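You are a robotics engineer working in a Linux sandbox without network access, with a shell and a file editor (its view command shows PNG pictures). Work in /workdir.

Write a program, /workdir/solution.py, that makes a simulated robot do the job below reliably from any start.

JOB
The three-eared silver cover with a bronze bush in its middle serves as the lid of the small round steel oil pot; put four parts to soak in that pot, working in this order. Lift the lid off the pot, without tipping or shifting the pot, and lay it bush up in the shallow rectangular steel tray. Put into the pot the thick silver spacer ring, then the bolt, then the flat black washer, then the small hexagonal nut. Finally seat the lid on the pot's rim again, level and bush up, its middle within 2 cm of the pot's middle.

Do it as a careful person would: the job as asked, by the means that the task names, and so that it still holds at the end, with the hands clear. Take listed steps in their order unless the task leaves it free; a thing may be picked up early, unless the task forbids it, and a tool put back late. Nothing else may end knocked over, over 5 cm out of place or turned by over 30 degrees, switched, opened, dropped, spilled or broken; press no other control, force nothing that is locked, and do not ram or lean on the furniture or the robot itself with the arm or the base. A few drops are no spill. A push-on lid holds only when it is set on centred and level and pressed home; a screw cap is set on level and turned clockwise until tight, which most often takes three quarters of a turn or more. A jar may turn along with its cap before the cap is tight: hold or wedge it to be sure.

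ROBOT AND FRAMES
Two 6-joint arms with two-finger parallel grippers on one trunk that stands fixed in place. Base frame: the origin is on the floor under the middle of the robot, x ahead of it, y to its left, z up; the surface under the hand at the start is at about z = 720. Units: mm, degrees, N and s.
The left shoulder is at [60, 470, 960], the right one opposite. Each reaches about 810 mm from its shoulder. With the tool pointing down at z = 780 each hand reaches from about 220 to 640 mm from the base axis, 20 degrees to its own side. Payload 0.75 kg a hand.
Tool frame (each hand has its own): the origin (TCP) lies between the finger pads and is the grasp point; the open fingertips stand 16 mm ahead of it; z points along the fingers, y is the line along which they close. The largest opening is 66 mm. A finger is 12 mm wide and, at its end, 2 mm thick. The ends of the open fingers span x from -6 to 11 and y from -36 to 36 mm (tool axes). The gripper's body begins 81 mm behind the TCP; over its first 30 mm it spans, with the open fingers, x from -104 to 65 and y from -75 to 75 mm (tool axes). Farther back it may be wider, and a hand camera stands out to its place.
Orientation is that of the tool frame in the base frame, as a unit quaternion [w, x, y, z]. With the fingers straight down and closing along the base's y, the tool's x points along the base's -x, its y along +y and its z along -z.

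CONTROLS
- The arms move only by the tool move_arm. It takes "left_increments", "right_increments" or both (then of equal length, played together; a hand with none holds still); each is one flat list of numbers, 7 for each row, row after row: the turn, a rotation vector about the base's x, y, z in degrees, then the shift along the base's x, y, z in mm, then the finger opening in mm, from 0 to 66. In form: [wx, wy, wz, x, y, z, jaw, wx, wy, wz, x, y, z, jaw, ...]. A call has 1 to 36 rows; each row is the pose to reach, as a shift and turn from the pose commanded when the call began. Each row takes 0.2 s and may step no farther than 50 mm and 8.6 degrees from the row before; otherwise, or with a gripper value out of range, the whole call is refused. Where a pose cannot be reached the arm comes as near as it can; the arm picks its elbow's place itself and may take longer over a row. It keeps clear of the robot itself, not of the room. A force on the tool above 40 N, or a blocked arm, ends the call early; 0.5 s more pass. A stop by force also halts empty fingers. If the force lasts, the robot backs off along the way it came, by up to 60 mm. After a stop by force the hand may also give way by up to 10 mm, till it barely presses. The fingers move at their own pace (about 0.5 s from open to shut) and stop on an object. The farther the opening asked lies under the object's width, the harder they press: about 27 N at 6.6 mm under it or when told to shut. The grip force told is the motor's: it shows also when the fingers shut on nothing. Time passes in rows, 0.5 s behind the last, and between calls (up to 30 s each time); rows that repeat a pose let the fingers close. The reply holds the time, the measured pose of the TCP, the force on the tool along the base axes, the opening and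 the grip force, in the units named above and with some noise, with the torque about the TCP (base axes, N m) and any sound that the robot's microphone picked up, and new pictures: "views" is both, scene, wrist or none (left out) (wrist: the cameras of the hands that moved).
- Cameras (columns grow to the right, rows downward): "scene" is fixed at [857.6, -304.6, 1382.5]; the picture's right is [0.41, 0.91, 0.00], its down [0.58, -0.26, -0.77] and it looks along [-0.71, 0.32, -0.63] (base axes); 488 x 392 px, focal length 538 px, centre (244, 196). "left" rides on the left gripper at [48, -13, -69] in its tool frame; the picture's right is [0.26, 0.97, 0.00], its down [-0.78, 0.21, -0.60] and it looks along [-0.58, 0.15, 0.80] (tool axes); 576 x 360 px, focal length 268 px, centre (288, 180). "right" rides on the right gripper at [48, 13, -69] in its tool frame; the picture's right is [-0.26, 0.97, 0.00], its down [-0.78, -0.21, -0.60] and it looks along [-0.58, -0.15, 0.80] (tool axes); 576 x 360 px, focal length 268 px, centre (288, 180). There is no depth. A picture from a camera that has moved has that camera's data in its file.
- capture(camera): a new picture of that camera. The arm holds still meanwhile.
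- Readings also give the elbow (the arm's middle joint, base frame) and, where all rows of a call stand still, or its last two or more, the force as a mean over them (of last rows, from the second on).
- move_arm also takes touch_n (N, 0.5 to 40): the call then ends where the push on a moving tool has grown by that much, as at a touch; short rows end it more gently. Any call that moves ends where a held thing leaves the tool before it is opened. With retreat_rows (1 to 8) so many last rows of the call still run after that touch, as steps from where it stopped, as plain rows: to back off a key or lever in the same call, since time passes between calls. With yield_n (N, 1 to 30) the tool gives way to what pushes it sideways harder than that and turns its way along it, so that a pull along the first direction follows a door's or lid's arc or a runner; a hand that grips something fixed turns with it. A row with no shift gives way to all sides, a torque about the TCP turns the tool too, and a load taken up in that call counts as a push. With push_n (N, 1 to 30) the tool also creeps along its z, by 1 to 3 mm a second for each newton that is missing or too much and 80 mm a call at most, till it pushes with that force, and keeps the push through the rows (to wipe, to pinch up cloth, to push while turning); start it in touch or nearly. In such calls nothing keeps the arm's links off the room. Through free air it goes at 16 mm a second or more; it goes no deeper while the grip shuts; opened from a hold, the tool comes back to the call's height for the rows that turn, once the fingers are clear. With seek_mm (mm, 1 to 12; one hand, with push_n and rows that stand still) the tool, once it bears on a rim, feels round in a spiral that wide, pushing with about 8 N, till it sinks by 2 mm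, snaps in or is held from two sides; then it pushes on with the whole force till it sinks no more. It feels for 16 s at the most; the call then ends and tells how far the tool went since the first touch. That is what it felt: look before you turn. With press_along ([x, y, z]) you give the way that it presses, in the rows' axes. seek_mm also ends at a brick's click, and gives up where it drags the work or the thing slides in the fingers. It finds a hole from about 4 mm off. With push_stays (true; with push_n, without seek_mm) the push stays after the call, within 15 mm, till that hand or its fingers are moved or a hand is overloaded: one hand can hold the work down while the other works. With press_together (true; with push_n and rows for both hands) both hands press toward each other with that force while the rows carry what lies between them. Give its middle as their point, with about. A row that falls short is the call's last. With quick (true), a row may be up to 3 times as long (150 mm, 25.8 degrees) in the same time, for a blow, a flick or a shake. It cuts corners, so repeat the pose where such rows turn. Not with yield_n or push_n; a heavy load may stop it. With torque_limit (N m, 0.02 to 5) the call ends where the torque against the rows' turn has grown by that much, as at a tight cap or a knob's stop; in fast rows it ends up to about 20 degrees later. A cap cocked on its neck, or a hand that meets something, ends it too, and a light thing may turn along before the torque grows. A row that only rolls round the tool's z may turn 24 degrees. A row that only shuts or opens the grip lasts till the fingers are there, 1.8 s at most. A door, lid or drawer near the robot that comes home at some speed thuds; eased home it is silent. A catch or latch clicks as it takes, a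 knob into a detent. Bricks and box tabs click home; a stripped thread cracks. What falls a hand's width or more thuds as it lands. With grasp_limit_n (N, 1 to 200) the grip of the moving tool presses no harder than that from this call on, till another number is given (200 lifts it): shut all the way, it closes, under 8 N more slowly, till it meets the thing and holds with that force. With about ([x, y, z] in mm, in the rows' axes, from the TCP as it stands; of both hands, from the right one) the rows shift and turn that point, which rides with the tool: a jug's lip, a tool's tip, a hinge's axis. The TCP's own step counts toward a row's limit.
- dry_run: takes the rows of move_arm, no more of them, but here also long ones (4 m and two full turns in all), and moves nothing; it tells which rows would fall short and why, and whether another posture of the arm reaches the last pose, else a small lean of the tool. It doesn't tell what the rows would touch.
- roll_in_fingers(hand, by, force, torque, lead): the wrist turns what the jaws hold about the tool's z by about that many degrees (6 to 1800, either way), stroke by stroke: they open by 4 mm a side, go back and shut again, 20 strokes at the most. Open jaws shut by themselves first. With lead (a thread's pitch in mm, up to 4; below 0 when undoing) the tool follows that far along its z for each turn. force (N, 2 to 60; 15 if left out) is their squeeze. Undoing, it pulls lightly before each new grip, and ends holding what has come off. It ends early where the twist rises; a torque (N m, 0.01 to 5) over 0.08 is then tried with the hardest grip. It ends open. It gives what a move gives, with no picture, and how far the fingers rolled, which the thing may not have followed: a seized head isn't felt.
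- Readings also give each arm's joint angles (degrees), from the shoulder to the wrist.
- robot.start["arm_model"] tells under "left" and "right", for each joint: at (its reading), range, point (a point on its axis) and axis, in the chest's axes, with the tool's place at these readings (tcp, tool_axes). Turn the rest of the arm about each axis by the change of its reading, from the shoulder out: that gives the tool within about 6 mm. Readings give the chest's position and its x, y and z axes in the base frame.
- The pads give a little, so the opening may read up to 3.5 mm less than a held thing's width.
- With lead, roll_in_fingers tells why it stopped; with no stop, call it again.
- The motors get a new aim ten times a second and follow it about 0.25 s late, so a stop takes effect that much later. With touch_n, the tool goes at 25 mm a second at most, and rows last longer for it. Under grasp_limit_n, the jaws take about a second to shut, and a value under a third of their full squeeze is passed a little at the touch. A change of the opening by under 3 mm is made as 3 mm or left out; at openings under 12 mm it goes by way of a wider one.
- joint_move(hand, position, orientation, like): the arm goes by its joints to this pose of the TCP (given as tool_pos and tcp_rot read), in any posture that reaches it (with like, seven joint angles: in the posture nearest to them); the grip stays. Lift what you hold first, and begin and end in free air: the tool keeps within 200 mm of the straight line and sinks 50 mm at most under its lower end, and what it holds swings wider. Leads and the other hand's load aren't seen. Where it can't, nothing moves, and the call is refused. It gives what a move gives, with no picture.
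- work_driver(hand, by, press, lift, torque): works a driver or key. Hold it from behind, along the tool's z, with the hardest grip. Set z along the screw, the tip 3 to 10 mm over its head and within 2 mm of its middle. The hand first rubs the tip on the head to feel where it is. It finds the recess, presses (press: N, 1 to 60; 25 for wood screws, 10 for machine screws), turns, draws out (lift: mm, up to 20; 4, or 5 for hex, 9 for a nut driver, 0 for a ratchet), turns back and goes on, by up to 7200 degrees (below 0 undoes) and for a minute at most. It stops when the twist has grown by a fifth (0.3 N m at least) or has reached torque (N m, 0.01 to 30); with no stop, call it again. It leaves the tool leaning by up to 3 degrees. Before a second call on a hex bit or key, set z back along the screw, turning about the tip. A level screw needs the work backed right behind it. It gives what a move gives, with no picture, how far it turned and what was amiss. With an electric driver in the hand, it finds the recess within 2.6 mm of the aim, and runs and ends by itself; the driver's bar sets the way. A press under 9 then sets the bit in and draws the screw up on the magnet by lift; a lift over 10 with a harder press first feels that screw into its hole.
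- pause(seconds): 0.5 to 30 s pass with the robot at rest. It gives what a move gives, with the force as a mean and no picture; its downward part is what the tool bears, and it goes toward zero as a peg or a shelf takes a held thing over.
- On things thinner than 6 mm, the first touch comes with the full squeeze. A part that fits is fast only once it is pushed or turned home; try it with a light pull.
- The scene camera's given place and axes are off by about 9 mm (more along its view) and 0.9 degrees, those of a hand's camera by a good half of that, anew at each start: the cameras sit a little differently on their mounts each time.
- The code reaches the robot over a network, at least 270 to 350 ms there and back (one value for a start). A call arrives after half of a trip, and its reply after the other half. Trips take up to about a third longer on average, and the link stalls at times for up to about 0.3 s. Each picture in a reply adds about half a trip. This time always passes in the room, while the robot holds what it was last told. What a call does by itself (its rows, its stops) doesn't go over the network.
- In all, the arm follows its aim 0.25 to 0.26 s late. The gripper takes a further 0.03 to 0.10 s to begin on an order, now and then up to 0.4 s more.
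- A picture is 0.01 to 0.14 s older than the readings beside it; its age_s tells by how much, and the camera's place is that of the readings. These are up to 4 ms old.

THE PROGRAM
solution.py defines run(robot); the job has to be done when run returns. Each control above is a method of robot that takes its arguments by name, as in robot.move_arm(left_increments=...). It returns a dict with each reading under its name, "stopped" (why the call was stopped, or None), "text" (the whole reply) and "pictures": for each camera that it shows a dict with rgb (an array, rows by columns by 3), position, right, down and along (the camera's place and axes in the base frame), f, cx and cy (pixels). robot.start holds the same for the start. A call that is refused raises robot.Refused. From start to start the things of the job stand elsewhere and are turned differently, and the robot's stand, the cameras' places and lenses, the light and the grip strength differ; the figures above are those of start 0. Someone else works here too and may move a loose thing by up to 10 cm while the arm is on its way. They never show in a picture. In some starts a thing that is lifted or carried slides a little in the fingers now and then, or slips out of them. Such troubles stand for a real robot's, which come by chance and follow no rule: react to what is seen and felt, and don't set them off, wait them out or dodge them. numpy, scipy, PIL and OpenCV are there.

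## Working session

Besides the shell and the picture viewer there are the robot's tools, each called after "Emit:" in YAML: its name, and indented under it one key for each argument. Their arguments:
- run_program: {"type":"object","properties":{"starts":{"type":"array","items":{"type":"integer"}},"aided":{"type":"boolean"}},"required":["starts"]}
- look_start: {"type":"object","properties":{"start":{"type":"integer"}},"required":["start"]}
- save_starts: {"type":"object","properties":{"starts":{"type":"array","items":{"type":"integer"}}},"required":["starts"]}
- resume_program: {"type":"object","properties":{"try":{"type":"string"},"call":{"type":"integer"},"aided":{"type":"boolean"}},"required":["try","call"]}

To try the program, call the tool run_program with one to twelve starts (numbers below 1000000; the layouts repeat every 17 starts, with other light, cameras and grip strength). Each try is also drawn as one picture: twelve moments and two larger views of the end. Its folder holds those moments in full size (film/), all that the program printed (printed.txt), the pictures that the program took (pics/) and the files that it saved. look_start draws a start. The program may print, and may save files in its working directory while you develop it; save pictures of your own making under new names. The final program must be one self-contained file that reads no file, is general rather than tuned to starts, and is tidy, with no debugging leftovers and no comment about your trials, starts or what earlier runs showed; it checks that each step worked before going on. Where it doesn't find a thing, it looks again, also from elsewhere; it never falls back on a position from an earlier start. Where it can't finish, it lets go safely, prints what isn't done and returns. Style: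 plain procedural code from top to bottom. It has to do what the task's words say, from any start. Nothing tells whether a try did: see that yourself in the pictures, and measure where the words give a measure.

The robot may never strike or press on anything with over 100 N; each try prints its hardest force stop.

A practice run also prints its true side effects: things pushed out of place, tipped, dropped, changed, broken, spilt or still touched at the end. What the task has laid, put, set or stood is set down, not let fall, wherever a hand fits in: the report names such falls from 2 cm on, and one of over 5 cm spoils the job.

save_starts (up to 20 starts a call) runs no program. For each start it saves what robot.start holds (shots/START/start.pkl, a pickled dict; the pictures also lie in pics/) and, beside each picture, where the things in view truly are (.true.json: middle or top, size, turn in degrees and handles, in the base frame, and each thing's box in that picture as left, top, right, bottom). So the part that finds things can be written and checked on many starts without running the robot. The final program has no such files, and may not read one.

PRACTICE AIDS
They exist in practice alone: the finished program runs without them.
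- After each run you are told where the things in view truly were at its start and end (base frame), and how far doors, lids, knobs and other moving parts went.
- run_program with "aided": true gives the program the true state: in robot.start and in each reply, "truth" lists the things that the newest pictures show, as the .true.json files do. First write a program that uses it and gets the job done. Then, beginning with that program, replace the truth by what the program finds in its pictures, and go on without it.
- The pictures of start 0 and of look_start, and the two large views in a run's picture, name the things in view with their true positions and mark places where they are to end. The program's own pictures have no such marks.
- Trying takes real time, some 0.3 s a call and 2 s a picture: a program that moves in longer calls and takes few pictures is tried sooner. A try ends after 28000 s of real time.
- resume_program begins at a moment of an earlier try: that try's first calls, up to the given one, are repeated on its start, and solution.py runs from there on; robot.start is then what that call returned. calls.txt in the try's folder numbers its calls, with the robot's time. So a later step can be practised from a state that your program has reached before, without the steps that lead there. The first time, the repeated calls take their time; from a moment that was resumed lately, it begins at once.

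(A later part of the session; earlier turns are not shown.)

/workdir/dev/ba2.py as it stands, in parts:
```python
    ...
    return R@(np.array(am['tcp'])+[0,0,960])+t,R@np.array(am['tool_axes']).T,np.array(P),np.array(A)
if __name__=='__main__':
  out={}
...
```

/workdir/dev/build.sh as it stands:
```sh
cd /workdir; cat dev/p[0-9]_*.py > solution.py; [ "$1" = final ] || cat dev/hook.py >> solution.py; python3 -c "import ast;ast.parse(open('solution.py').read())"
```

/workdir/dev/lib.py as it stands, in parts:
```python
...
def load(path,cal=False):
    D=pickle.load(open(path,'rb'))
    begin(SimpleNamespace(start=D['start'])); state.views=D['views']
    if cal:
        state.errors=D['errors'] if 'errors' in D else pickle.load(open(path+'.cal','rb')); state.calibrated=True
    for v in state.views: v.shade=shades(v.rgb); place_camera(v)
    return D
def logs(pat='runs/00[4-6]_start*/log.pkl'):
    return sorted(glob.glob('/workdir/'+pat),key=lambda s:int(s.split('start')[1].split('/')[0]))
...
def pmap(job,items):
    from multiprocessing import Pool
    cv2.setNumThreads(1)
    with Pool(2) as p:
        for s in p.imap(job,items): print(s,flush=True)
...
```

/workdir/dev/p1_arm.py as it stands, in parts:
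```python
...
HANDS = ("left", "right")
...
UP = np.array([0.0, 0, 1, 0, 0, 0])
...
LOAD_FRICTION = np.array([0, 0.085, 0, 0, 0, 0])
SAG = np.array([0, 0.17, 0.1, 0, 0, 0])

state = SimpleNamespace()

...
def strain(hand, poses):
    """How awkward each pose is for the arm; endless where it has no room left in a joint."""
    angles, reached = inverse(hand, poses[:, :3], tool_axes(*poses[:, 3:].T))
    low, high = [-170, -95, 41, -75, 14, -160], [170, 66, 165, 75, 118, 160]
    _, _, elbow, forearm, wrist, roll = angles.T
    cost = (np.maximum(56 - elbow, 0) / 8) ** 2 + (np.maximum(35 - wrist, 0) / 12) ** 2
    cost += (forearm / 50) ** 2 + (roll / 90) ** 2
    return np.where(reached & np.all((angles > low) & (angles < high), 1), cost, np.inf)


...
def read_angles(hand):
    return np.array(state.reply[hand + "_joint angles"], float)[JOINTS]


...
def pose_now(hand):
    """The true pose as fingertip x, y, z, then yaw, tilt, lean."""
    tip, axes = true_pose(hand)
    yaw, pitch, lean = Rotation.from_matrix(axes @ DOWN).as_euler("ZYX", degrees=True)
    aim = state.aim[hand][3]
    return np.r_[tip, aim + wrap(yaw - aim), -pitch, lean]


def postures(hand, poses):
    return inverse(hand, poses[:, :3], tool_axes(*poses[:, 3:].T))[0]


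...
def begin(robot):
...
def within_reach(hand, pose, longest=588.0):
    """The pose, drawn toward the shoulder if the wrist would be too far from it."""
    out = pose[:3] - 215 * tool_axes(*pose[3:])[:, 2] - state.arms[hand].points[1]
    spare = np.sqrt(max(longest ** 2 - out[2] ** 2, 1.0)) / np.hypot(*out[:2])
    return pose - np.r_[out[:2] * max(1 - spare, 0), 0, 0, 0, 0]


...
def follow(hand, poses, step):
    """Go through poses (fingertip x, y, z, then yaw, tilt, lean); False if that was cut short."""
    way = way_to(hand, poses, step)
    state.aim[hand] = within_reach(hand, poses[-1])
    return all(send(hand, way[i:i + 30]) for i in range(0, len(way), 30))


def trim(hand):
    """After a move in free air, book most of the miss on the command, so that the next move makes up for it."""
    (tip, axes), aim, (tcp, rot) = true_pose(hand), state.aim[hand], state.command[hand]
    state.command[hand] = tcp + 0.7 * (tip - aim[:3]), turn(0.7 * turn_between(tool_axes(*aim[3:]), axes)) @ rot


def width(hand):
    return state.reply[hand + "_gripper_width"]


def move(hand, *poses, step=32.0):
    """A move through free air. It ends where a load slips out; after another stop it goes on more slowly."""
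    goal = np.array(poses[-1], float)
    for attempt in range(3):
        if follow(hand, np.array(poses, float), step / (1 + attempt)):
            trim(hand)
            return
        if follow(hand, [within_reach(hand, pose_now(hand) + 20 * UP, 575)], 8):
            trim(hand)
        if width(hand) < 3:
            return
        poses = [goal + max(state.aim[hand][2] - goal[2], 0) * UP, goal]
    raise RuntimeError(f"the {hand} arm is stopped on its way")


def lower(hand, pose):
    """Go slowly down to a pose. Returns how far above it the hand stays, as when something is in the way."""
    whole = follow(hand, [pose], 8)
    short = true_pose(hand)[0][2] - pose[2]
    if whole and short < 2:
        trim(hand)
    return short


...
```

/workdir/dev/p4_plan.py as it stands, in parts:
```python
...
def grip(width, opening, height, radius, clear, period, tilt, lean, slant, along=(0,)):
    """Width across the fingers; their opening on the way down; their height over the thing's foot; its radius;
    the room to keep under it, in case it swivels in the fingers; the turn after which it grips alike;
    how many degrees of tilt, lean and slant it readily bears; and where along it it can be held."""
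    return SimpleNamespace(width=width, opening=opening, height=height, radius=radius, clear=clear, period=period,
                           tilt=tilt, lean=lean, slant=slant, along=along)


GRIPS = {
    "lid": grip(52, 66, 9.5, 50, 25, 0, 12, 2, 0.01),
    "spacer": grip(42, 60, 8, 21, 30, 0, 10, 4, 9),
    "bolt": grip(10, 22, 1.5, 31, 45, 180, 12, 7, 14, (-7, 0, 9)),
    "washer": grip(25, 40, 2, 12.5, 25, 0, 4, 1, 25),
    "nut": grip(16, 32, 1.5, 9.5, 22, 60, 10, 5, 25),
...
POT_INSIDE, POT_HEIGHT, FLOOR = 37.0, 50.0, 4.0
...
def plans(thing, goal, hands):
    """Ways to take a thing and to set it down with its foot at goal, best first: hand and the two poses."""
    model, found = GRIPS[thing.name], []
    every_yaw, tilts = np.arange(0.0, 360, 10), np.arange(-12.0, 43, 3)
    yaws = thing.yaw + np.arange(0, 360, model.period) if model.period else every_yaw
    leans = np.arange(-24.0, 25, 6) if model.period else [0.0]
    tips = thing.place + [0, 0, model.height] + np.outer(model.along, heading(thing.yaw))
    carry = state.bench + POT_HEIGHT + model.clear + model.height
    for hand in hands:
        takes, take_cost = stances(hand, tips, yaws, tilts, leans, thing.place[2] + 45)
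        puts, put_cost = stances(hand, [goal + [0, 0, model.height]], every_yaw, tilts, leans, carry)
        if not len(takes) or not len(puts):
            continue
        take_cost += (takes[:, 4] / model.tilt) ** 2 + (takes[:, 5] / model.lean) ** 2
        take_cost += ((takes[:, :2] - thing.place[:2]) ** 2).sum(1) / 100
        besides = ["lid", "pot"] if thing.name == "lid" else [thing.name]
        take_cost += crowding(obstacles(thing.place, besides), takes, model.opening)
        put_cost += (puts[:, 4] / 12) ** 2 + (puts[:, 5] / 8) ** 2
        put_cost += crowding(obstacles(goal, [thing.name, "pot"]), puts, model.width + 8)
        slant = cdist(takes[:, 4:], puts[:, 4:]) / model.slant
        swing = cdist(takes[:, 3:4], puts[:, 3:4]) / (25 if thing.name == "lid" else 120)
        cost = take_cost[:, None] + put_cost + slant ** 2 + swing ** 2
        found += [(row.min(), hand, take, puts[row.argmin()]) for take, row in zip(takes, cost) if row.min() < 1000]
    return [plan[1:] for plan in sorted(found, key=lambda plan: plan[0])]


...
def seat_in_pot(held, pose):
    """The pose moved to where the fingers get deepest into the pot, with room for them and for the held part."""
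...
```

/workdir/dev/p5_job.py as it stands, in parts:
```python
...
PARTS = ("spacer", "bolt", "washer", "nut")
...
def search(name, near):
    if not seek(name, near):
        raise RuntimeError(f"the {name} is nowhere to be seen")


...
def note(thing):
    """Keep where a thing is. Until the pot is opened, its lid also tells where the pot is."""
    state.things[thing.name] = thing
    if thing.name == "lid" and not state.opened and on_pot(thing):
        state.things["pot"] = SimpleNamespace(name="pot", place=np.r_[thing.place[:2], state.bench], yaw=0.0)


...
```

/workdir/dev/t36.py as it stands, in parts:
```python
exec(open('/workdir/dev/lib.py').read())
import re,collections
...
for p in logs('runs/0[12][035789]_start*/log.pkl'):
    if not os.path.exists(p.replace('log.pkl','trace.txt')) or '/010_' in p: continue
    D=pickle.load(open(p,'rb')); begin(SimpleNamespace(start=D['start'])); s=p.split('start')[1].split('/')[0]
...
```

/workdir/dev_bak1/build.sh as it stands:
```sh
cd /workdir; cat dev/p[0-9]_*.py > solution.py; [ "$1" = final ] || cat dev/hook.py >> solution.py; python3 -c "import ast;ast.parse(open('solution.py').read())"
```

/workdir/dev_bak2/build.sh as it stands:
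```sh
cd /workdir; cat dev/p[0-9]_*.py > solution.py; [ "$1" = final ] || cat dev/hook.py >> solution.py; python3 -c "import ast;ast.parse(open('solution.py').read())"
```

```bash
cd /workdir && cat > dev/planck.py <<'EOF'
# offline: plans for every layout, with elbow / wrist angles at take, above take, above put, put
exec(open('/workdir/dev/lib.py').read())
import re
V=lambda s:np.array(s.split(),float)
by={}
for p in logs('runs/0[12][05789]_start*/log.pkl'):
    if not os.path.exists(p.replace('log.pkl','trace.txt')) or '/010_' in p or '/019_' in p: continue
    by[int(p.split('start')[1].split('/')[0])%17]=p
def job(k):
    p=by[k]; D=pickle.load(open(p,'rb')); begin(SimpleNamespace(start=D['start'])); state.errors=D['errors']
    state.bench,state.clutter,state.things,state.opened=D['bench'],D['clutter'],{},False
    for l in open(p.replace('log.pkl','trace.txt')):
        m=re.search(r'(?:find|at_best_height) .*\[20\].*-> (\w+)\[(.*?)\] y([-\d]+)',l)
        if m and (m[1] not in state.things or (m[1]=='lid' and 'tray' not in state.things)): note(SimpleNamespace(name=m[1],place=V(m[2]),yaw=float(m[3])))
        if 'nut' in state.things: break
    state.opened=True
    out='%2d pot %s'%(k,state.things['pot'].place[:2].round())
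    def one(name,goal,tag):
        hand,a,b=plans(state.things[name],goal,HANDS)[0]; m=GRIPS[name]
        if tag in 'sbwn':
            b=seat_in_pot(SimpleNamespace(name=name,hang=m.height,ahead=0),b)
        z=state.bench+POT_HEIGHT+m.clear+m.height+(20 if tag=='P' else 0)
        q=postures(hand,np.array([a,np.r_[a[:2],z,a[3:]],np.r_[b[:2],z,b[3:]],b]))
        fall=b[2]-m.height-state.bench-FLOOR
        return ' |%s %s t%d>%d e%d/%d w%d%s'%(tag,hand[0],a[4],b[4],q[:2,2].min(),q[2:,2].min(),q[:,4].min(),' f%d'%fall if tag in 'sbwn' else '')
    g=state.things['tray'].place+[0,0,FLOOR]; out+=one('lid',g,'T'); state.things['lid'].place=g
    for n in PARTS:
        out+=one(n,state.things['pot'].place+[0,0,20],n[0]); del state.things[n]
    return out+one('lid',state.things['pot'].place+[0,0,POT_HEIGHT],'P')
if __name__=='__main__': pmap(job,[int(a) for a in sys.argv[1:]] or sorted(by))
EOF
time python3 dev/planck.py
```

```text
 0 pot [398. -44.] |T l t12>12 e46/126 w20 |s r t0>0 e91/60 w46 f22 |b r t-6>-3 e128/56 w26 f11 |w r t0>0 e125/62 w27 f14 |n r t6>0 e51/62 w61 f9 |P l t12>12 e125/44 w20
 1 pot [396.   2.] |T l t3>3 e49/120 w29 |s r t3>6 e102/53 w38 f21 |b r t12>6 e107/56 w17 f15 |w r t-3>6 e103/53 w41 f14 |n l t0>6 e73/55 w55 f8 |P l t3>3 e119/48 w29
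 2 pot [350.   2.] |T l t0>0 e57/114 w34 |s r t-6>-3 e54/54 w61 f21 |b r t0>0 e108/55 w36 f6 |w l t0>0 e75/59 w54 f14 |n r t3>0 e90/57 w43 f9 |P l t0>0 e113/56 w34
 3 pot [404. -38.] |T l t12>12 e47/122 w21 |s r t0>0 e91/56 w46 f22 |b r t0>0 e108/56 w36 f6 |w r t0>0 e100/57 w41 f14 |n r t0>0 e69/57 w57 f9 |P l t12>12 e122/46 w21
 4 pot [405. -89.] |T r t24>24 e98/45 w27 |s r t0>0 e102/72 w40 f22 |b r t-9>-3 e107/68 w45 f11 |w r t0>0 e97/73 w42 f14 |n r t0>0 e111/73 w35 f9 |P r t24>24 e44/97 w27
 5 pot [399. -50.] |T l t15>15 e50/94 w31 |s r t0>0 e119/61 w31 f22 |b r t-6>-3 e135/56 w26 f11 |w r t-3>0 e131/63 w26 f14 |n r t3>0 e89/63 w44 f9 |P l t15>15 e93/48 w31
 6 pot [403. -26.] |T l t9>9 e47/133 w18 |s r t3>3 e101/57 w38 f21 |b r t0>3 e118/56 w31 f5 |w r t0>3 e96/57 w43 f14 |n l t3>12 e72/50 w53 f10 |P l t9>9 e131/45 w20
 7 pot [330.  -2.] |T l t0>0 e60/119 w32 |s r t0>0 e99/62 w42 f22 |b r t-12>-3 e117/56 w47 f16 |w r t0>0 e115/63 w32 f14 |n r t0>0 e100/63 w41 f9 |P l t0>0 e118/59 w32
 8 pot [339.  49.] |T l t-3>-3 e71/121 w34 |s r t6>9 e93/53 w40 f22 |b r t3>9 e99/53 w41 f9 |w l t6>0 e89/77 w44 f14 |n l t-6>0 e98/77 w48 f9 |P l t-3>-3 e120/70 w34
 9 pot [406. -64.] |T r t18>18 e88/49 w36 |s r t0>0 e98/65 w43 f22 |b r t0>0 e108/64 w36 f6 |w r t0>0 e132/66 w23 f14 |n r t0>0 e98/66 w42 f9 |P r t18>18 e48/87 w36
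10 pot [482.  53.] |T l t9>9 e53/112 w27 |s l t18>12 e50/55 w48 f22 |b r t6>27 e112/45 w28 f24 |w l t0>9 e57/51 w59 f14 |n l t3>9 e80/51 w49 f9 |P l t9>9 e111/51 w27
11 pot [503. -52.] |T l t30>30 e42/122 w28 |s r t6>12 e108/47 w31 f22 |b r t6>12 e91/49 w41 f11 |w r t0>12 e91/47 w46 f15 |n r t3>12 e70/47 w54 f10 |P l t30>30 e121/41 w28
12 pot [402. -50.] |T l t15>15 e48/128 w22 |s r t9>6 e60/68 w55 f21 |b r t-3>0 e106/60 w37 f6 |w r t0>0 e130/63 w24 f14 |n r t0>0 e96/62 w43 f9 |P l t15>15 e127/47 w22
13 pot [535.  31.] |T l t21>21 e47/82 w31 |s l t27>24 e47/50 w40 f25 |b r t9>33 e106/46 w29 f27 |w l t3>21 e47/44 w50 f20 |n l t3>21 e72/43 w50 f16 |P l t21>21 e81/46 w31
14 pot [453. -20.] |T l t15>15 e45/112 w23 |s r t6>9 e83/49 w44 f22 |b r t0>9 e114/53 w33 f15 |w r t0>9 e79/48 w52 f14 |n l t0>18 e98/48 w42 f14 |P l t15>15 e112/44 w23
15 pot [350.  -1.] |T l t0>0 e56/97 w44 |s r t0>0 e83/57 w50 f22 |b r t-3>0 e123/56 w30 f6 |w r t0>0 e111/58 w35 f14 |n l t9>0 e67/57 w55 f9 |P l t0>0 e96/55 w44
16 pot [550. -18.] |T l t33>33 e45/63 w39 |s r t15>27 e65/44 w44 f26 |b r t9>27 e111/47 w33 f24 |w r t3>27 e51/44 w44 f24 |n r t15>27 e49/44 w44 f20 |P l t33>33 e63/44 w39
real	1m50.421s
user	3m16.895s
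sys	0m14.211s
```

```bash
cd /workdir && cp -r dev dev_bak3 && python3 - <<'EOF'
import re
p='dev/p1_arm.py'; s=open(p).read()
s=s.replace("cost = (np.maximum(56 - elbow, 0) / 8) ** 2 + (np.maximum(35 - wrist, 0) / 12) ** 2","cost = (np.maximum(STRETCHED - elbow, 0) / 6) ** 2 + (np.maximum(35 - wrist, 0) / 12) ** 2")
s=s.replace("SAG = np.array([0, 0.17, 0.1, 0, 0, 0])\n","SAG = np.array([0, 0.17, 0.1, 0, 0, 0])\nSTRETCHED = 58.0    # with the elbow bent less than this, friction alone can read as a knock\n")
open(p,'w').write(s)
p='dev/p4_plan.py'; s=open(p).read()
s=s.replace('"lid": grip(52, 66, 9.5, 50, 25, 0, 12, 2, 0.01)','"lid": grip(52, 66, 9.5, 50, 25, 0, 25, 2, 0.01)')
s=s.replace("put_cost += (puts[:, 4] / 12) ** 2 + (puts[:, 5] / 8) ** 2","put_cost += (puts[:, 4] / max(model.tilt, 12)) ** 2 + (puts[:, 5] / 8) ** 2")
open(p,'w').write(s)
EOF
time python3 dev/planck.py
```

```text
 0 pot [398. -44.] |T l t18>18 e56/125 w25 |s r t0>0 e91/60 w46 f22 |b r t-3>0 e129/60 w25 f6 |w r t0>0 e125/62 w27 f14 |n r t9>3 e57/65 w55 f8 |P l t18>18 e125/55 w25
 1 pot [396.   2.] |T l t6>6 e55/122 w24 |s r t3>6 e102/53 w38 f21 |b r t12>6 e107/57 w17 f15 |w r t-3>6 e103/53 w41 f14 |n l t0>6 e73/55 w55 f8 |P l t6>6 e122/54 w24
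 2 pot [350.   2.] |T l t0>0 e57/114 w34 |s r t15>9 e65/69 w48 f22 |b r t0>3 e108/60 w36 f5 |w l t0>0 e75/59 w54 f14 |n r t3>3 e90/61 w43 f8 |P l t0>0 e113/56 w34
 3 pot [404. -38.] |T l t18>18 e56/122 w26 |s r t3>3 e94/61 w42 f21 |b r t0>0 e108/56 w36 f6 |w r t0>0 e100/57 w41 f14 |n r t0>0 e69/57 w57 f9 |P l t15>15 e124/52 w19
 4 pot [405. -89.] |T r t27>27 e98/52 w29 |s r t0>0 e102/72 w40 f22 |b r t-9>-3 e107/68 w45 f11 |w r t0>0 e97/73 w42 f14 |n r t0>0 e111/73 w35 f9 |P r t27>27 e51/97 w29
 5 pot [399. -50.] |T l t18>18 e56/97 w26 |s r t0>0 e119/61 w31 f22 |b r t-6>0 e135/61 w26 f6 |w r t-3>0 e131/63 w26 f14 |n r t3>0 e89/63 w44 f9 |P l t18>18 e96/55 w26
 6 pot [403. -26.] |T l t15>15 e56/134 w21 |s r t3>3 e101/57 w38 f21 |b r t0>3 e118/56 w31 f5 |w r t0>3 e96/57 w43 f15 |n l t3>12 e72/50 w53 f10 |P l t15>15 e131/53 w25
 7 pot [330.  -2.] |T l t0>0 e60/119 w32 |s r t0>0 e99/62 w42 f22 |b r t-12>-3 e117/58 w47 f16 |w r t0>0 e115/63 w32 f14 |n r t0>0 e100/63 w41 f9 |P l t0>0 e118/59 w32
 8 pot [339.  49.] |T l t-3>-3 e71/121 w34 |s r t6>9 e93/53 w40 f22 |b r t3>9 e99/53 w41 f9 |w l t6>0 e89/77 w44 f14 |n l t-6>0 e98/77 w48 f9 |P l t-3>-3 e120/70 w34
 9 pot [406. -64.] |T r t21>21 e91/55 w31 |s r t0>0 e98/65 w43 f22 |b r t0>0 e108/64 w36 f6 |w r t0>0 e132/66 w23 f14 |n r t0>0 e98/66 w42 f9 |P r t21>21 e54/90 w31
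10 pot [482.  53.] |T l t12>12 e57/113 w25 |s l t18>12 e50/55 w48 f22 |b r t6>30 e112/51 w28 f25 |w l t0>12 e57/55 w54 f15 |n l t3>12 e80/56 w49 f10 |P l t9>9 e111/51 w27
11 pot [503. -52.] |T l t36>36 e54/119 w33 |s r t6>15 e108/52 w31 f22 |b r t6>15 e91/55 w41 f15 |w r t0>15 e91/52 w46 f16 |n r t3>15 e70/53 w52 f11 |P l t36>36 e119/53 w33
12 pot [402. -50.] |T l t21>21 e57/128 w26 |s r t9>6 e60/68 w55 f21 |b r t-3>0 e106/60 w37 f6 |w r t0>0 e130/63 w24 f14 |n r t0>0 e96/62 w43 f9 |P l t21>21 e127/56 w26
13 pot [535.  31.] |T l t24>24 e53/85 w26 |s l t30>24 e53/50 w34 f25 |b r t9>36 e106/51 w29 f30 |w l t6>24 e54/49 w44 f21 |n l t6>24 e76/49 w44 f18 |P l t24>24 e84/52 w26
14 pot [453. -20.] |T l t21>21 e55/115 w23 |s r t6>12 e83/53 w44 f22 |b r t3>12 e115/55 w31 f11 |w r t0>12 e79/53 w52 f15 |n r t3>12 e54/53 w54 f10 |P l t21>21 e114/54 w23
15 pot [350.  -1.] |T l t3>3 e61/100 w39 |s r t0>0 e83/57 w50 f22 |b r t-3>0 e123/56 w30 f6 |w r t0>0 e111/58 w35 f14 |n l t9>3 e67/61 w55 f8 |P l t3>3 e100/60 w39
16 pot [550. -18.] |T l t36>36 e51/65 w33 |s r t15>27 e65/44 w44 f26 |b r t9>30 e111/54 w33 f25 |w r t3>30 e51/50 w38 f26 |n r t18>30 e54/51 w37 f23 |P l t36>36 e65/50 w33
real	1m55.116s
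user	3m25.342s
sys	0m14.448s
```

```bash
cd /workdir && python3 - <<'EOF'
p='dev/p1_arm.py'; s=open(p).read()
a=s.index("def move(hand"); b=s.index("def lower(hand")
s=s[:a]+'''def move(hand, *poses, step=32.0):
    """A move through free air. It ends where a load slips out; after another stop it goes on higher and slower."""
    poses, knocks = np.array(poses, float), 0
    for attempt in range(8):
        if follow(hand, poses, step / min(1 + attempt, 3)):
            trim(hand)
            return
        knocked = read_angles(hand)[2] > STRETCHED
        knocks += knocked
        if follow(hand, [within_reach(hand, pose_now(hand) + (20 if knocked else 6) * UP, 575)], 8):
            trim(hand)
        if width(hand) < 3:
            return
        if knocks == 3:
            break
        here, goal = state.aim[hand], poses[-1]
        height = max(here[2], poses[:, 2].max() if np.hypot(*(goal - here)[:2]) > 30 else goal[2])
        poses = np.array([here, goal, goal])
        poses[:2, 2] = height
    raise RuntimeError(f"the {hand} arm is stopped on its way")


'''+s[b:]
open(p,'w').write(s)
EOF
bash dev/build.sh
```

```text
(no output)
```

Emit:
run_program:
  starts: [67,98,96,95,72,85,99,91]
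  aided: true

```text
start 67: the program ran to its end; ended at 530 s after 240 calls; force stops 0; side effects: none; picture: runs/021_start67/film.png
truly, at the start (base frame, mm): bearing end cover middle [545.0, -21.0, 780.0], turned -135.0 degrees; steel drip tray top [620.0, 227.0, 723.0], turned -119.0 degrees; steel spacer middle [520.0, -113.0, 728.0], turned -149.0 degrees; assembly oil pot middle [545.0, -21.0, 745.0], turned -135.0 degrees; bolt middle [344.0, -211.0, 729.0], turned -67.0 degrees; black steel washer middle [437.0, -44.0, 721.0], turned -119.0 degrees; nut middle [361.0, 66.0, 724.0], turned -87.0 degrees; bronze bush middle [545.0, -21.0, 791.0], slid to 0.0 (shut 0.0, open 11.0); gauge lifting lever middle [404.0, -438.0, 858.0], turned to -0.0 degrees (shut 0.0, open 60.0); gauge plunger middle [431.0, -403.0, 801.0], slid to -0.0 (shut 0.0, open 37.0)
truly, at the end (base frame, mm): bearing end cover middle [549.0, -25.0, 780.0], turned -155.0 degrees; steel drip tray top [620.0, 227.0, 723.0], turned -119.0 degrees; assembly oil pot middle [545.0, -21.0, 745.0], turned -135.0 degrees; bolt middle [546.0, -15.0, 748.0], turned -142.0 degrees; nut middle [570.0, -30.0, 747.0], turned -147.0 degrees; gauge power key middle [423.0, -395.0, 855.0], slid to -0.0 (shut 0.0, open 2.0); gauge lifting lever middle [404.0, -438.0, 858.0], turned to -0.0 degrees (shut 0.0, open 60.0); gauge plunger middle [431.0, -403.0, 801.0], slid to -0.0 (shut 0.0, open 37.0); steel drip tray middle [620.0, 227.0, 732.0], turned -119.0 degrees; bronze bush middle [549.0, -25.0, 791.0], slid to 0.0 (shut 0.0, open 11.0); black clamp lever middle [643.0, -106.0, 794.0], turned to 0.0 degrees (shut 0.0, open 90.0)
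truly, parts that move: bronze bush slides from 0 (shut) to 11 (open) mm: 0 at the start, 0 to 0 on the way, 0 at the end; gauge lifting lever turns from 0 (shut) to 60 (open) degrees: -0 at the start, -0 to -0 on the way, -0 at the end; gauge plunger slides from 0 (shut) to 37 (open) mm: -0 at the start, -0 to -0 on the way, -0 at the end; bolts drawer slides from 0 (shut) to 360 (open) mm: 0 at the start, 0 to 0 on the way, 0 at the end; black clamp lever turns from 0 (shut) to 90 (open) degrees: 0 at the start, 0 to 0 on the way, 0 at the end; gauge power key slides from 0 (shut) to 2 (open) mm: -0 at the start, -0 to -0 on the way, -0 at the end; red air valve turns from 0 (shut) to 90 (open) degrees: 90 at the start, 90 to 90 on the way, 90 at the end; plugs drawer slides from 0 (shut) to 360 (open) mm: 0 at the start, 0 to 0 on the way, 0 at the end
The four parts are in the pot and the lid is back on it.

start 98: the program ran to its end; ended at 565 s after 252 calls; force stops 0; side effects: none; picture: runs/021_start98/film.png
truly, at the start (base frame, mm): bearing end cover middle [529.0, 34.0, 780.0], turned -135.0 degrees; steel drip tray top [558.0, 227.0, 723.0], turned 55.0 degrees; steel spacer middle [407.0, -95.0, 728.0], turned -144.0 degrees; assembly oil pot middle [529.0, 34.0, 745.0], turned -135.0 degrees; bolt middle [342.0, -153.0, 729.0], turned -102.0 degrees; black steel washer middle [411.0, 15.0, 721.0], turned -48.0 degrees; nut middle [450.0, 129.0, 724.0], turned -82.0 degrees; steel drip tray middle [558.0, 227.0, 732.0], turned 55.0 degrees; bronze bush middle [529.0, 34.0, 791.0], slid to 0.0 (shut 0.0, open 11.0); gauge lifting lever middle [404.0, -367.0, 858.0], turned to -0.0 degrees (shut 0.0, open 60.0); gauge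 plunger middle [431.0, -332.0, 801.0], slid to -0.0 (shut 0.0, open 37.0); black clamp lever middle [643.0, -36.0, 794.0], turned to 0.0 degrees (shut 0.0, open 90.0); red air valve middle [753.0, 53.0, 794.0], turned to 90.0 degrees (shut 0.0, open 90.0)
truly, at the end (base frame, mm): bearing end cover middle [528.0, 34.0, 780.0], turned -136.0 degrees; steel drip tray top [558.0, 227.0, 723.0], turned 56.0 degrees; assembly oil pot middle [529.0, 34.0, 745.0], turned -135.0 degrees; bolt middle [533.0, 28.0, 748.0], turned -148.0 degrees; gauge lifting lever middle [404.0, -367.0, 858.0], turned to -0.0 degrees (shut 0.0, open 60.0); gauge power key middle [423.0, -324.0, 855.0], slid to -0.0 (shut 0.0, open 2.0); gauge plunger middle [431.0, -332.0, 801.0], slid to -0.0 (shut 0.0, open 37.0); press ram middle [233.0, -658.0, 926.0], slid to 0.0 (shut 0.0, open 45.0); steel drip tray middle [558.0, 227.0, 732.0], turned 56.0 degrees; bronze bush middle [528.0, 34.0, 791.0], slid to 0.0 (shut 0.0, open 11.0); red degreaser wick tin middle [615.0, -516.0, 744.0], turned -135.0 degrees
truly, parts that move: bronze bush slides from 0 (shut) to 11 (open) mm: 0 at the start, 0 to 0 on the way, 0 at the end; gauge lifting lever turns from 0 (shut) to 60 (open) degrees: -0 at the start, -0 to -0 on the way, -0 at the end; gauge plunger slides from 0 (shut) to 37 (open) mm: -0 at the start, -0 to -0 on the way, -0 at the end; black clamp lever turns from 0 (shut) to 90 (open) degrees: 0 at the start, 0 to 0 on the way, 0 at the end; red air valve turns from 0 (shut) to 90 (open) degrees: 90 at the start, 90 to 90 on the way, 90 at the end; gauge power key slides from 0 (shut) to 2 (open) mm: -0 at the start, -0 to -0 on the way, -0 at the end; bolts drawer slides from 0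 (shut) to 360 (open) mm: 0 at the start, 0 to 0 on the way, 0 at the end; plugs drawer slides from 0 (shut) to 360 (open) mm: 0 at the start, 0 to 0 on the way, 0 at the end
The four parts are in the pot and the lid is back on it.

start 96: the program ran to its end; ended at 538 s after 247 calls; force stops 0; side effects: none; picture: runs/021_start96/film.png
truly, at the start (base frame, mm): bearing end cover middle [500.0, -50.0, 780.0], turned -90.0 degrees; steel drip tray top [397.0, 263.0, 723.0], turned 13.0 degrees; steel spacer middle [398.0, -234.0, 728.0], turned 93.0 degrees; assembly oil pot middle [500.0, -50.0, 745.0], turned -90.0 degrees; bolt middle [456.0, -214.0, 729.0], turned 67.0 degrees; black steel washer middle [367.0, -134.0, 721.0], turned -46.0 degrees; nut middle [435.0, -96.0, 724.0], turned -105.0 degrees; bronze bush middle [500.0, -50.0, 791.0], slid to 0.0 (shut 0.0, open 11.0); gauge power key middle [678.0, -380.0, 855.0], slid to -0.0 (shut 0.0, open 2.0); steel drip tray middle [397.0, 263.0, 732.0], turned 13.0 degrees; black clamp lever middle [630.0, -21.0, 794.0], turned to 0.0 degrees (shut 0.0, open 90.0); red air valve middle [646.0, 120.0, 794.0], turned to 90.0 degrees (shut 0.0, open 90.0); gauge lifting lever middle [695.0, -424.0, 858.0], turned to -0.0 degrees (shut 0.0, open 60.0); gauge plunger middle [690.0, -380.0, 801.0], slid to -0.0 (shut 0.0, open 37.0); bolts drawer middle [436.0, -320.0, 597.0], slid to 0.0 (shut 0.0, open 360.0)
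truly, at the end (base frame, mm): bearing end cover middle [503.0, -53.0, 780.0], turned -84.0 degrees; steel drip tray top [397.0, 263.0, 723.0], turned 13.0 degrees; assembly oil pot middle [500.0, -50.0, 745.0], turned -90.0 degrees; nut middle [515.0, -50.0, 748.0], turned -100.0 degrees; steel drip tray middle [397.0, 263.0, 732.0], turned 13.0 degrees; gauge power key middle [678.0, -380.0, 855.0], slid to -0.0 (shut 0.0, open 2.0); bronze bush middle [503.0, -53.0, 791.0], slid to 0.0 (shut 0.0, open 11.0); taper roller bearing middle [610.0, 350.0, 735.0], turned -30.0 degrees; taper roller bearing middle [610.0, 270.0, 735.0], turned 0.0 degrees; taper roller bearing middle [610.0, 430.0, 735.0], turned -60.0 degrees; gauge lifting lever middle [695.0, -424.0, 858.0], turned to -0.0 degrees (shut 0.0, open 60.0); bolts drawer middle [436.0, -320.0, 597.0], slid to 0.0 (shut 0.0, open 360.0); gauge plunger middle [690.0, -380.0, 801.0], slid to -0.0 (shut 0.0, open 37.0); taper roller bearing middle [610.0, 510.0, 735.0], turned -90.0 degrees; red air valve middle [646.0, 120.0, 794.0], turned to 90.0 degrees (shut 0.0, open 90.0); blue parts tray middle [660.0, 390.0, 729.0], turned -90.0 degrees
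truly, parts that move: bronze bush slides from 0 (shut) to 11 (open) mm: 0 at the start, 0 to 0 on the way, 0 at the end; gauge power key slides from 0 (shut) to 2 (open) mm: -0 at the start, -0 to -0 on the way, -0 at the end; black clamp lever turns from 0 (shut) to 90 (open) degrees: 0 at the start, 0 to 0 on the way, 0 at the end; red air valve turns from 0 (shut) to 90 (open) degrees: 90 at the start, 90 to 90 on the way, 90 at the end; gauge lifting lever turns from 0 (shut) to 60 (open) degrees: -0 at the start, -0 to -0 on the way, -0 at the end; gauge plunger slides from 0 (shut) to 37 (open) mm: -0 at the start, -0 to -0 on the way, -0 at the end; bolts drawer slides from 0 (shut) to 360 (open) mm: 0 at the start, 0 to 0 on the way, 0 at the end; plugs drawer slides from 0 (shut) to 360 (open) mm: 0 at the start, 0 to 0 on the way, 0 at the end
The four parts are in the pot and the lid is back on it.

start 95: the program ran to its end; ended at 627 s after 281 calls; force stops 0; side effects: none; picture: runs/021_start95/film.png
truly, at the start (base frame, mm): bearing end cover middle [490.0, 50.0, 780.0], turned -90.0 degrees; steel drip tray top [419.0, 252.0, 723.0], turned -88.0 degrees; steel spacer middle [357.0, -92.0, 728.0], turned 5.0 degrees; assembly oil pot middle [490.0, 50.0, 745.0], turned -90.0 degrees; bolt middle [412.0, -280.0, 729.0], turned 12.0 degrees; black steel washer middle [354.0, -2.0, 721.0], turned 162.0 degrees; nut middle [387.0, 76.0, 724.0], turned -100.0 degrees; bronze bush middle [490.0, 50.0, 791.0], slid to 0.0 (shut 0.0, open 11.0); steel drip tray middle [419.0, 252.0, 732.0], turned -88.0 degrees; red air valve middle [696.0, 170.0, 794.0], turned to 90.0 degrees (shut 0.0, open 90.0); taper roller bearing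 middle [600.0, 370.0, 735.0], turned 0.0 degrees; black clamp lever middle [680.0, 29.0, 794.0], turned to 0.0 degrees (shut 0.0, open 90.0); plugs drawer middle [486.0, 230.0, 597.0], slid to 0.0 (shut 0.0, open 360.0); taper roller bearing middle [600.0, 450.0, 735.0], turned -30.0 degrees
truly, at the end (base frame, mm): bearing end cover middle [490.0, 51.0, 780.0], turned -84.0 degrees; steel drip tray top [419.0, 252.0, 723.0], turned -88.0 degrees; assembly oil pot middle [491.0, 50.0, 745.0], turned -90.0 degrees; steel drip tray middle [419.0, 252.0, 732.0], turned -88.0 degrees; taper roller bearing middle [600.0, 370.0, 735.0], turned 0.0 degrees; bronze bush middle [490.0, 51.0, 791.0], slid to 0.0 (shut 0.0, open 11.0); taper roller bearing middle [600.0, 450.0, 735.0], turned -30.0 degrees; gauge power key middle [728.0, -330.0, 855.0], slid to -0.0 (shut 0.0, open 2.0); taper roller bearing middle [600.0, 530.0, 735.0], turned -60.0 degrees; bolts drawer middle [486.0, -270.0, 597.0], slid to 0.0 (shut 0.0, open 360.0); gauge lifting lever middle [745.0, -374.0, 858.0], turned to -0.0 degrees (shut 0.0, open 60.0); red air valve middle [696.0, 170.0, 794.0], turned to 90.0 degrees (shut 0.0, open 90.0)
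truly, parts that move: bronze bush slides from 0 (shut) to 11 (open) mm: 0 at the start, 0 to 0 on the way, 0 at the end; red air valve turns from 0 (shut) to 90 (open) degrees: 90 at the start, 90 to 90 on the way, 90 at the end; black clamp lever turns from 0 (shut) to 90 (open) degrees: 0 at the start, 0 to 0 on the way, 0 at the end; plugs drawer slides from 0 (shut) to 360 (open) mm: 0 at the start, 0 to 0 on the way, 0 at the end; bolts drawer slides from 0 (shut) to 360 (open) mm: 0 at the start, 0 to 0 on the way, 0 at the end; gauge power key slides from 0 (shut) to 2 (open) mm: -0 at the start, -0 to -0 on the way, -0 at the end; gauge plunger slides from 0 (shut) to 37 (open) mm: -0 at the start, -0 to -0 on the way, -0 at the end; gauge lifting lever turns from 0 (shut) to 60 (open) degrees: -0 at the start, -0 to -0 on the way, -0 at the end
The four parts are in the pot and the lid is back on it.

start 72: the program ran to its end; ended at 672 s after 300 calls; force stops 0; side effects: none; picture: runs/021_start72/film.png
truly, at the start (base frame, mm): bearing end cover middle [400.0, -86.0, 780.0], turned -90.0 degrees; steel drip tray top [288.0, 150.0, 723.0], turned -55.0 degrees; steel spacer middle [369.0, -196.0, 728.0], turned 71.0 degrees; assembly oil pot middle [400.0, -86.0, 745.0], turned -90.0 degrees; bolt middle [249.0, -168.0, 729.0], turned -143.0 degrees; black steel washer middle [326.0, -128.0, 721.0], turned 158.0 degrees; nut middle [313.0, -186.0, 724.0], turned -35.0 degrees; bronze bush middle [400.0, -86.0, 791.0], slid to 0.0 (shut 0.0, open 11.0); red air valve middle [546.0, 70.0, 794.0], turned to 90.0 degrees (shut 0.0, open 90.0); black clamp lever middle [530.0, -71.0, 794.0], turned to 0.0 degrees (shut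 0.0, open 90.0); steel drip tray middle [288.0, 150.0, 732.0], turned -55.0 degrees; gauge power key middle [578.0, -430.0, 855.0], slid to -0.0 (shut 0.0, open 2.0); gauge lifting lever middle [595.0, -474.0, 858.0], turned to -0.0 degrees (shut 0.0, open 60.0); gauge plunger middle [590.0, -430.0, 801.0], slid to -0.0 (shut 0.0, open 37.0); taper roller bearing middle [510.0, 234.0, 735.0], turned 0.0 degrees; taper roller bearing middle [510.0, 314.0, 735.0], turned -30.0 degrees
truly, at the end (base frame, mm): bearing end cover middle [403.0, -87.0, 780.0], turned -99.0 degrees; steel drip tray top [288.0, 150.0, 723.0], turned -55.0 degrees; assembly oil pot middle [402.0, -86.0, 745.0], turned -91.0 degrees; bolt middle [407.0, -84.0, 747.0], turned 180.0 degrees; black steel washer middle [407.0, -72.0, 745.0], turned 68.0 degrees; gauge power key middle [578.0, -430.0, 855.0], slid to -0.0 (shut 0.0, open 2.0); bronze bush middle [403.0, -87.0, 791.0], slid to 0.0 (shut 0.0, open 11.0); taper roller bearing middle [510.0, 314.0, 735.0], turned -30.0 degrees; steel drip tray middle [288.0, 150.0, 732.0], turned -55.0 degrees; taper roller bearing middle [510.0, 394.0, 735.0], turned -60.0 degrees; taper roller bearing middle [510.0, 234.0, 735.0], turned 0.0 degrees; gauge lifting lever middle [595.0, -474.0, 858.0], turned to -0.0 degrees (shut 0.0, open 60.0); gauge plunger middle [590.0, -430.0, 801.0], slid to -0.0 (shut 0.0, open 37.0); taper roller bearing middle [510.0, 474.0, 735.0], turned -90.0 degrees; blue parts tray middle [560.0, 354.0, 729.0], turned -90.0 degrees; black clamp lever middle [530.0, -71.0, 794.0], turned to 0.0 degrees (shut 0.0, open 90.0)
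truly, parts that move: bronze bush slides from 0 (shut) to 11 (open) mm: 0 at the start, 0 to 0 on the way, 0 at the end; red air valve turns from 0 (shut) to 90 (open) degrees: 90 at the start, 90 to 90 on the way, 90 at the end; black clamp lever turns from 0 (shut) to 90 (open) degrees: 0 at the start, 0 to 0 on the way, 0 at the end; gauge power key slides from 0 (shut) to 2 (open) mm: -0 at the start, -0 to -0 on the way, -0 at the end; gauge lifting lever turns from 0 (shut) to 60 (open) degrees: -0 at the start, -0 to -0 on the way, -0 at the end; gauge plunger slides from 0 (shut) to 37 (open) mm: -0 at the start, -0 to -0 on the way, -0 at the end; plugs drawer slides from 0 (shut) to 360 (open) mm: 0 at the start, 0 to 0 on the way, 0 at the end; bolts drawer slides from 0 (shut) to 360 (open) mm: 0 at the start, 0 to 0 on the way, 0 at the end
The four parts are in the pot and the lid is back on it.

start 85: the program ran to its end; ended at 606 s after 267 calls; force stops 0; side effects: none; picture: runs/021_start85/film.png
truly, at the start (base frame, mm): bearing end cover middle [400.0, -40.0, 780.0], turned -90.0 degrees; steel drip tray top [313.0, 227.0, 723.0], turned 7.0 degrees; steel spacer middle [325.0, -94.0, 728.0], turned 87.0 degrees; assembly oil pot middle [400.0, -40.0, 745.0], turned -90.0 degrees; bolt middle [327.0, -323.0, 729.0], turned -76.0 degrees; black steel washer middle [262.0, -214.0, 721.0], turned 49.0 degrees; nut middle [289.0, 69.0, 724.0], turned -73.0 degrees; bronze bush middle [400.0, -40.0, 791.0], slid to 0.0 (shut 0.0, open 11.0); black clamp lever middle [530.0, 29.0, 794.0], turned to 0.0 degrees (shut 0.0, open 90.0); gauge power key middle [578.0, -330.0, 855.0], slid to -0.0 (shut 0.0, open 2.0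); red air valve middle [546.0, 170.0, 794.0], turned to 90.0 degrees (shut 0.0, open 90.0); steel drip tray middle [313.0, 227.0, 732.0], turned 7.0 degrees; gauge lifting lever middle [595.0, -374.0, 858.0], turned to -0.0 degrees (shut 0.0, open 60.0); gauge plunger middle [590.0, -330.0, 801.0], slid to -0.0 (shut 0.0, open 37.0); bearing outer ring middle [605.0, 278.0, 732.0], turned -90.0 degrees
truly, at the end (base frame, mm): bearing end cover middle [399.0, -41.0, 780.0], turned -101.0 degrees; steel drip tray top [313.0, 227.0, 723.0], turned 7.0 degrees; assembly oil pot middle [398.0, -41.0, 745.0], turned -90.0 degrees; bolt middle [405.0, -38.0, 747.0], turned -89.0 degrees; nut middle [393.0, -40.0, 748.0], turned -72.0 degrees; gauge power key middle [578.0, -330.0, 855.0], slid to -0.0 (shut 0.0, open 2.0); steel drip tray middle [313.0, 227.0, 732.0], turned 7.0 degrees; gauge lifting lever middle [595.0, -374.0, 858.0], turned to -0.0 degrees (shut 0.0, open 60.0); gauge plunger middle [590.0, -330.0, 801.0], slid to -0.0 (shut 0.0, open 37.0); red air valve middle [546.0, 170.0, 794.0], turned to 90.0 degrees (shut 0.0, open 90.0); bronze bush middle [399.0, -41.0, 791.0], slid to 0.0 (shut 0.0, open 11.0); black clamp lever middle [530.0, 29.0, 794.0], turned to 0.0 degrees (shut 0.0, open 90.0)
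truly, parts that move: bronze bush slides from 0 (shut) to 11 (open) mm: 0 at the start, 0 to 0 on the way, 0 at the end; black clamp lever turns from 0 (shut) to 90 (open) degrees: 0 at the start, 0 to 0 on the way, 0 at the end; gauge power key slides from 0 (shut) to 2 (open) mm: -0 at the start, -0 to -0 on the way, -0 at the end; red air valve turns from 0 (shut) to 90 (open) degrees: 90 at the start, 90 to 90 on the way, 90 at the end; gauge lifting lever turns from 0 (shut) to 60 (open) degrees: -0 at the start, -0 to -0 on the way, -0 at the end; gauge plunger slides from 0 (shut) to 37 (open) mm: -0 at the start, -0 to -0 on the way, -0 at the end; bolts drawer slides from 0 (shut) to 360 (open) mm: 0 at the start, 0 to 0 on the way, 0 at the end; plugs drawer slides from 0 (shut) to 360 (open) mm: 0 at the start, 0 to 0 on the way, 0 at the end
The four parts are in the pot and the lid is back on it.

start 99: the program ran to its end; ended at 536 s after 248 calls; force stops 0; side effects: none; picture: runs/021_start99/film.png
truly, at the start (base frame, mm): bearing end cover middle [450.0, -22.0, 780.0], turned -90.0 degrees; steel drip tray top [383.0, 197.0, 723.0], turned 173.0 degrees; steel spacer middle [436.0, -144.0, 728.0], turned 81.0 degrees; assembly oil pot middle [450.0, -22.0, 745.0], turned -90.0 degrees; bolt middle [393.0, -325.0, 729.0], turned -93.0 degrees; black steel washer middle [302.0, -43.0, 721.0], turned -176.0 degrees; nut middle [254.0, 81.0, 724.0], turned -111.0 degrees; bronze bush middle [450.0, -22.0, 791.0], slid to 0.0 (shut 0.0, open 11.0); steel drip tray middle [383.0, 197.0, 732.0], turned 173.0 degrees; black clamp lever middle [580.0, -71.0, 794.0], turned to 0.0 degrees (shut 0.0, open 90.0); gauge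 power key middle [628.0, -430.0, 855.0], slid to -0.0 (shut 0.0, open 2.0); red air valve middle [596.0, 70.0, 794.0], turned to 90.0 degrees (shut 0.0, open 90.0); gauge plunger middle [640.0, -430.0, 801.0], slid to -0.0 (shut 0.0, open 37.0); gauge lifting lever middle [645.0, -474.0, 858.0], turned to -0.0 degrees (shut 0.0, open 60.0); taper roller bearing middle [560.0, 298.0, 735.0], turned 0.0 degrees
truly, at the end (base frame, mm): bearing end cover middle [451.0, -22.0, 780.0], turned -93.0 degrees; steel drip tray top [383.0, 197.0, 723.0], turned 173.0 degrees; assembly oil pot middle [450.0, -22.0, 745.0], turned -90.0 degrees; bolt middle [458.0, -23.0, 746.0], turned -128.0 degrees; steel drip tray middle [383.0, 197.0, 732.0], turned 173.0 degrees; gauge power key middle [628.0, -430.0, 855.0], slid to -0.0 (shut 0.0, open 2.0); taper roller bearing middle [560.0, 298.0, 735.0], turned 0.0 degrees; gauge lifting lever middle [645.0, -474.0, 858.0], turned to -0.0 degrees (shut 0.0, open 60.0); gauge plunger middle [640.0, -430.0, 801.0], slid to -0.0 (shut 0.0, open 37.0); bronze bush middle [451.0, -22.0, 791.0], slid to 0.0 (shut 0.0, open 11.0); blue parts tray middle [610.0, 418.0, 729.0], turned -90.0 degrees; black clamp lever middle [580.0, -71.0, 794.0], turned to 0.0 degrees (shut 0.0, open 90.0); bearing outer ring middle [655.0, 296.0, 732.0], turned -90.0 degrees; red air valve middle [596.0, 70.0, 794.0], turned to 90.0 degrees (shut 0.0, open 90.0)
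truly, parts that move: bronze bush slides from 0 (shut) to 11 (open) mm: 0 at the start, 0 to 0 on the way, 0 at the end; black clamp lever turns from 0 (shut) to 90 (open) degrees: 0 at the start, 0 to 0 on the way, 0 at the end; gauge power key slides from 0 (shut) to 2 (open) mm: -0 at the start, -0 to -0 on the way, -0 at the end; red air valve turns from 0 (shut) to 90 (open) degrees: 90 at the start, 90 to 90 on the way, 90 at the end; gauge plunger slides from 0 (shut) to 37 (open) mm: -0 at the start, -0 to -0 on the way, -0 at the end; gauge lifting lever turns from 0 (shut) to 60 (open) degrees: -0 at the start, -0 to -0 on the way, -0 at the end; bolts drawer slides from 0 (shut) to 360 (open) mm: 0 at the start, 0 to 0 on the way, 0 at the end; plugs drawer slides from 0 (shut) to 360 (open) mm: 0 at the start, 0 to 0 on the way, 0 at the end
The four parts are in the pot and the lid is back on it.

start 91: the program ran to its end; ended at 582 s after 252 calls; force stops 0; side effects: none; picture: runs/021_start91/film.png
truly, at the start (base frame, mm): bearing end cover middle [400.0, -25.0, 780.0], turned -90.0 degrees; steel drip tray top [312.0, 297.0, 723.0], turned -155.0 degrees; steel spacer middle [338.0, -146.0, 728.0], turned -140.0 degrees; assembly oil pot middle [400.0, -25.0, 745.0], turned -90.0 degrees; bolt middle [381.0, -338.0, 729.0], turned 72.0 degrees; black steel washer middle [268.0, -85.0, 721.0], turned 139.0 degrees; nut middle [356.0, 40.0, 724.0], turned 79.0 degrees; bronze bush middle [400.0, -25.0, 791.0], slid to 0.0 (shut 0.0, open 11.0); black clamp lever middle [530.0, -21.0, 794.0], turned to 0.0 degrees (shut 0.0, open 90.0); red air valve middle [546.0, 120.0, 794.0], turned to 90.0 degrees (shut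 0.0, open 90.0); gauge power key middle [578.0, -380.0, 855.0], slid to -0.0 (shut 0.0, open 2.0); gauge plunger middle [590.0, -380.0, 801.0], slid to -0.0 (shut 0.0, open 37.0); steel drip tray middle [312.0, 297.0, 732.0], turned -155.0 degrees; taper roller bearing middle [510.0, 295.0, 735.0], turned 0.0 degrees; taper roller bearing middle [510.0, 375.0, 735.0], turned -30.0 degrees; bearing outer ring middle [605.0, 293.0, 732.0], turned -90.0 degrees
truly, at the end (base frame, mm): bearing end cover middle [401.0, -25.0, 780.0], turned -103.0 degrees; steel drip tray top [312.0, 297.0, 723.0], turned -155.0 degrees; assembly oil pot middle [400.0, -25.0, 745.0], turned -90.0 degrees; bolt middle [403.0, -25.0, 747.0], turned 79.0 degrees; steel drip tray middle [312.0, 297.0, 732.0], turned -155.0 degrees; gauge power key middle [578.0, -380.0, 855.0], slid to -0.0 (shut 0.0, open 2.0); gauge lifting lever middle [595.0, -424.0, 858.0], turned to -0.0 degrees (shut 0.0, open 60.0); taper roller bearing middle [510.0, 295.0, 735.0], turned 0.0 degrees; taper roller bearing middle [510.0, 375.0, 735.0], turned -30.0 degrees; gauge plunger middle [590.0, -380.0, 801.0], slid to -0.0 (shut 0.0, open 37.0); taper roller bearing middle [510.0, 455.0, 735.0], turned -60.0 degrees; red air valve middle [546.0, 120.0, 794.0], turned to 90.0 degrees (shut 0.0, open 90.0); bronze bush middle [401.0, -25.0, 791.0], slid to 0.0 (shut 0.0, open 11.0); blue parts tray middle [560.0, 415.0, 729.0], turned -90.0 degrees; bearing outer ring middle [605.0, 293.0, 732.0], turned -90.0 degrees; black clamp lever middle [530.0, -21.0, 794.0], turned to 0.0 degrees (shut 0.0, open 90.0)
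truly, parts that move: bronze bush slides from 0 (shut) to 11 (open) mm: 0 at the start, 0 to 0 on the way, 0 at the end; black clamp lever turns from 0 (shut) to 90 (open) degrees: 0 at the start, 0 to 0 on the way, 0 at the end; red air valve turns from 0 (shut) to 90 (open) degrees: 90 at the start, 90 to 90 on the way, 90 at the end; gauge power key slides from 0 (shut) to 2 (open) mm: -0 at the start, -0 to -0 on the way, -0 at the end; gauge plunger slides from 0 (shut) to 37 (open) mm: -0 at the start, -0 to -0 on the way, -0 at the end; bolts drawer slides from 0 (shut) to 360 (open) mm: 0 at the start, 0 to 0 on the way, 0 at the end; gauge lifting lever turns from 0 (shut) to 60 (open) degrees: -0 at the start, -0 to -0 on the way, -0 at the end; plugs drawer slides from 0 (shut) to 360 (open) mm: 0 at the start, 0 to 0 on the way, 0 at the end
The four parts are in the pot and the lid is back on it.
```

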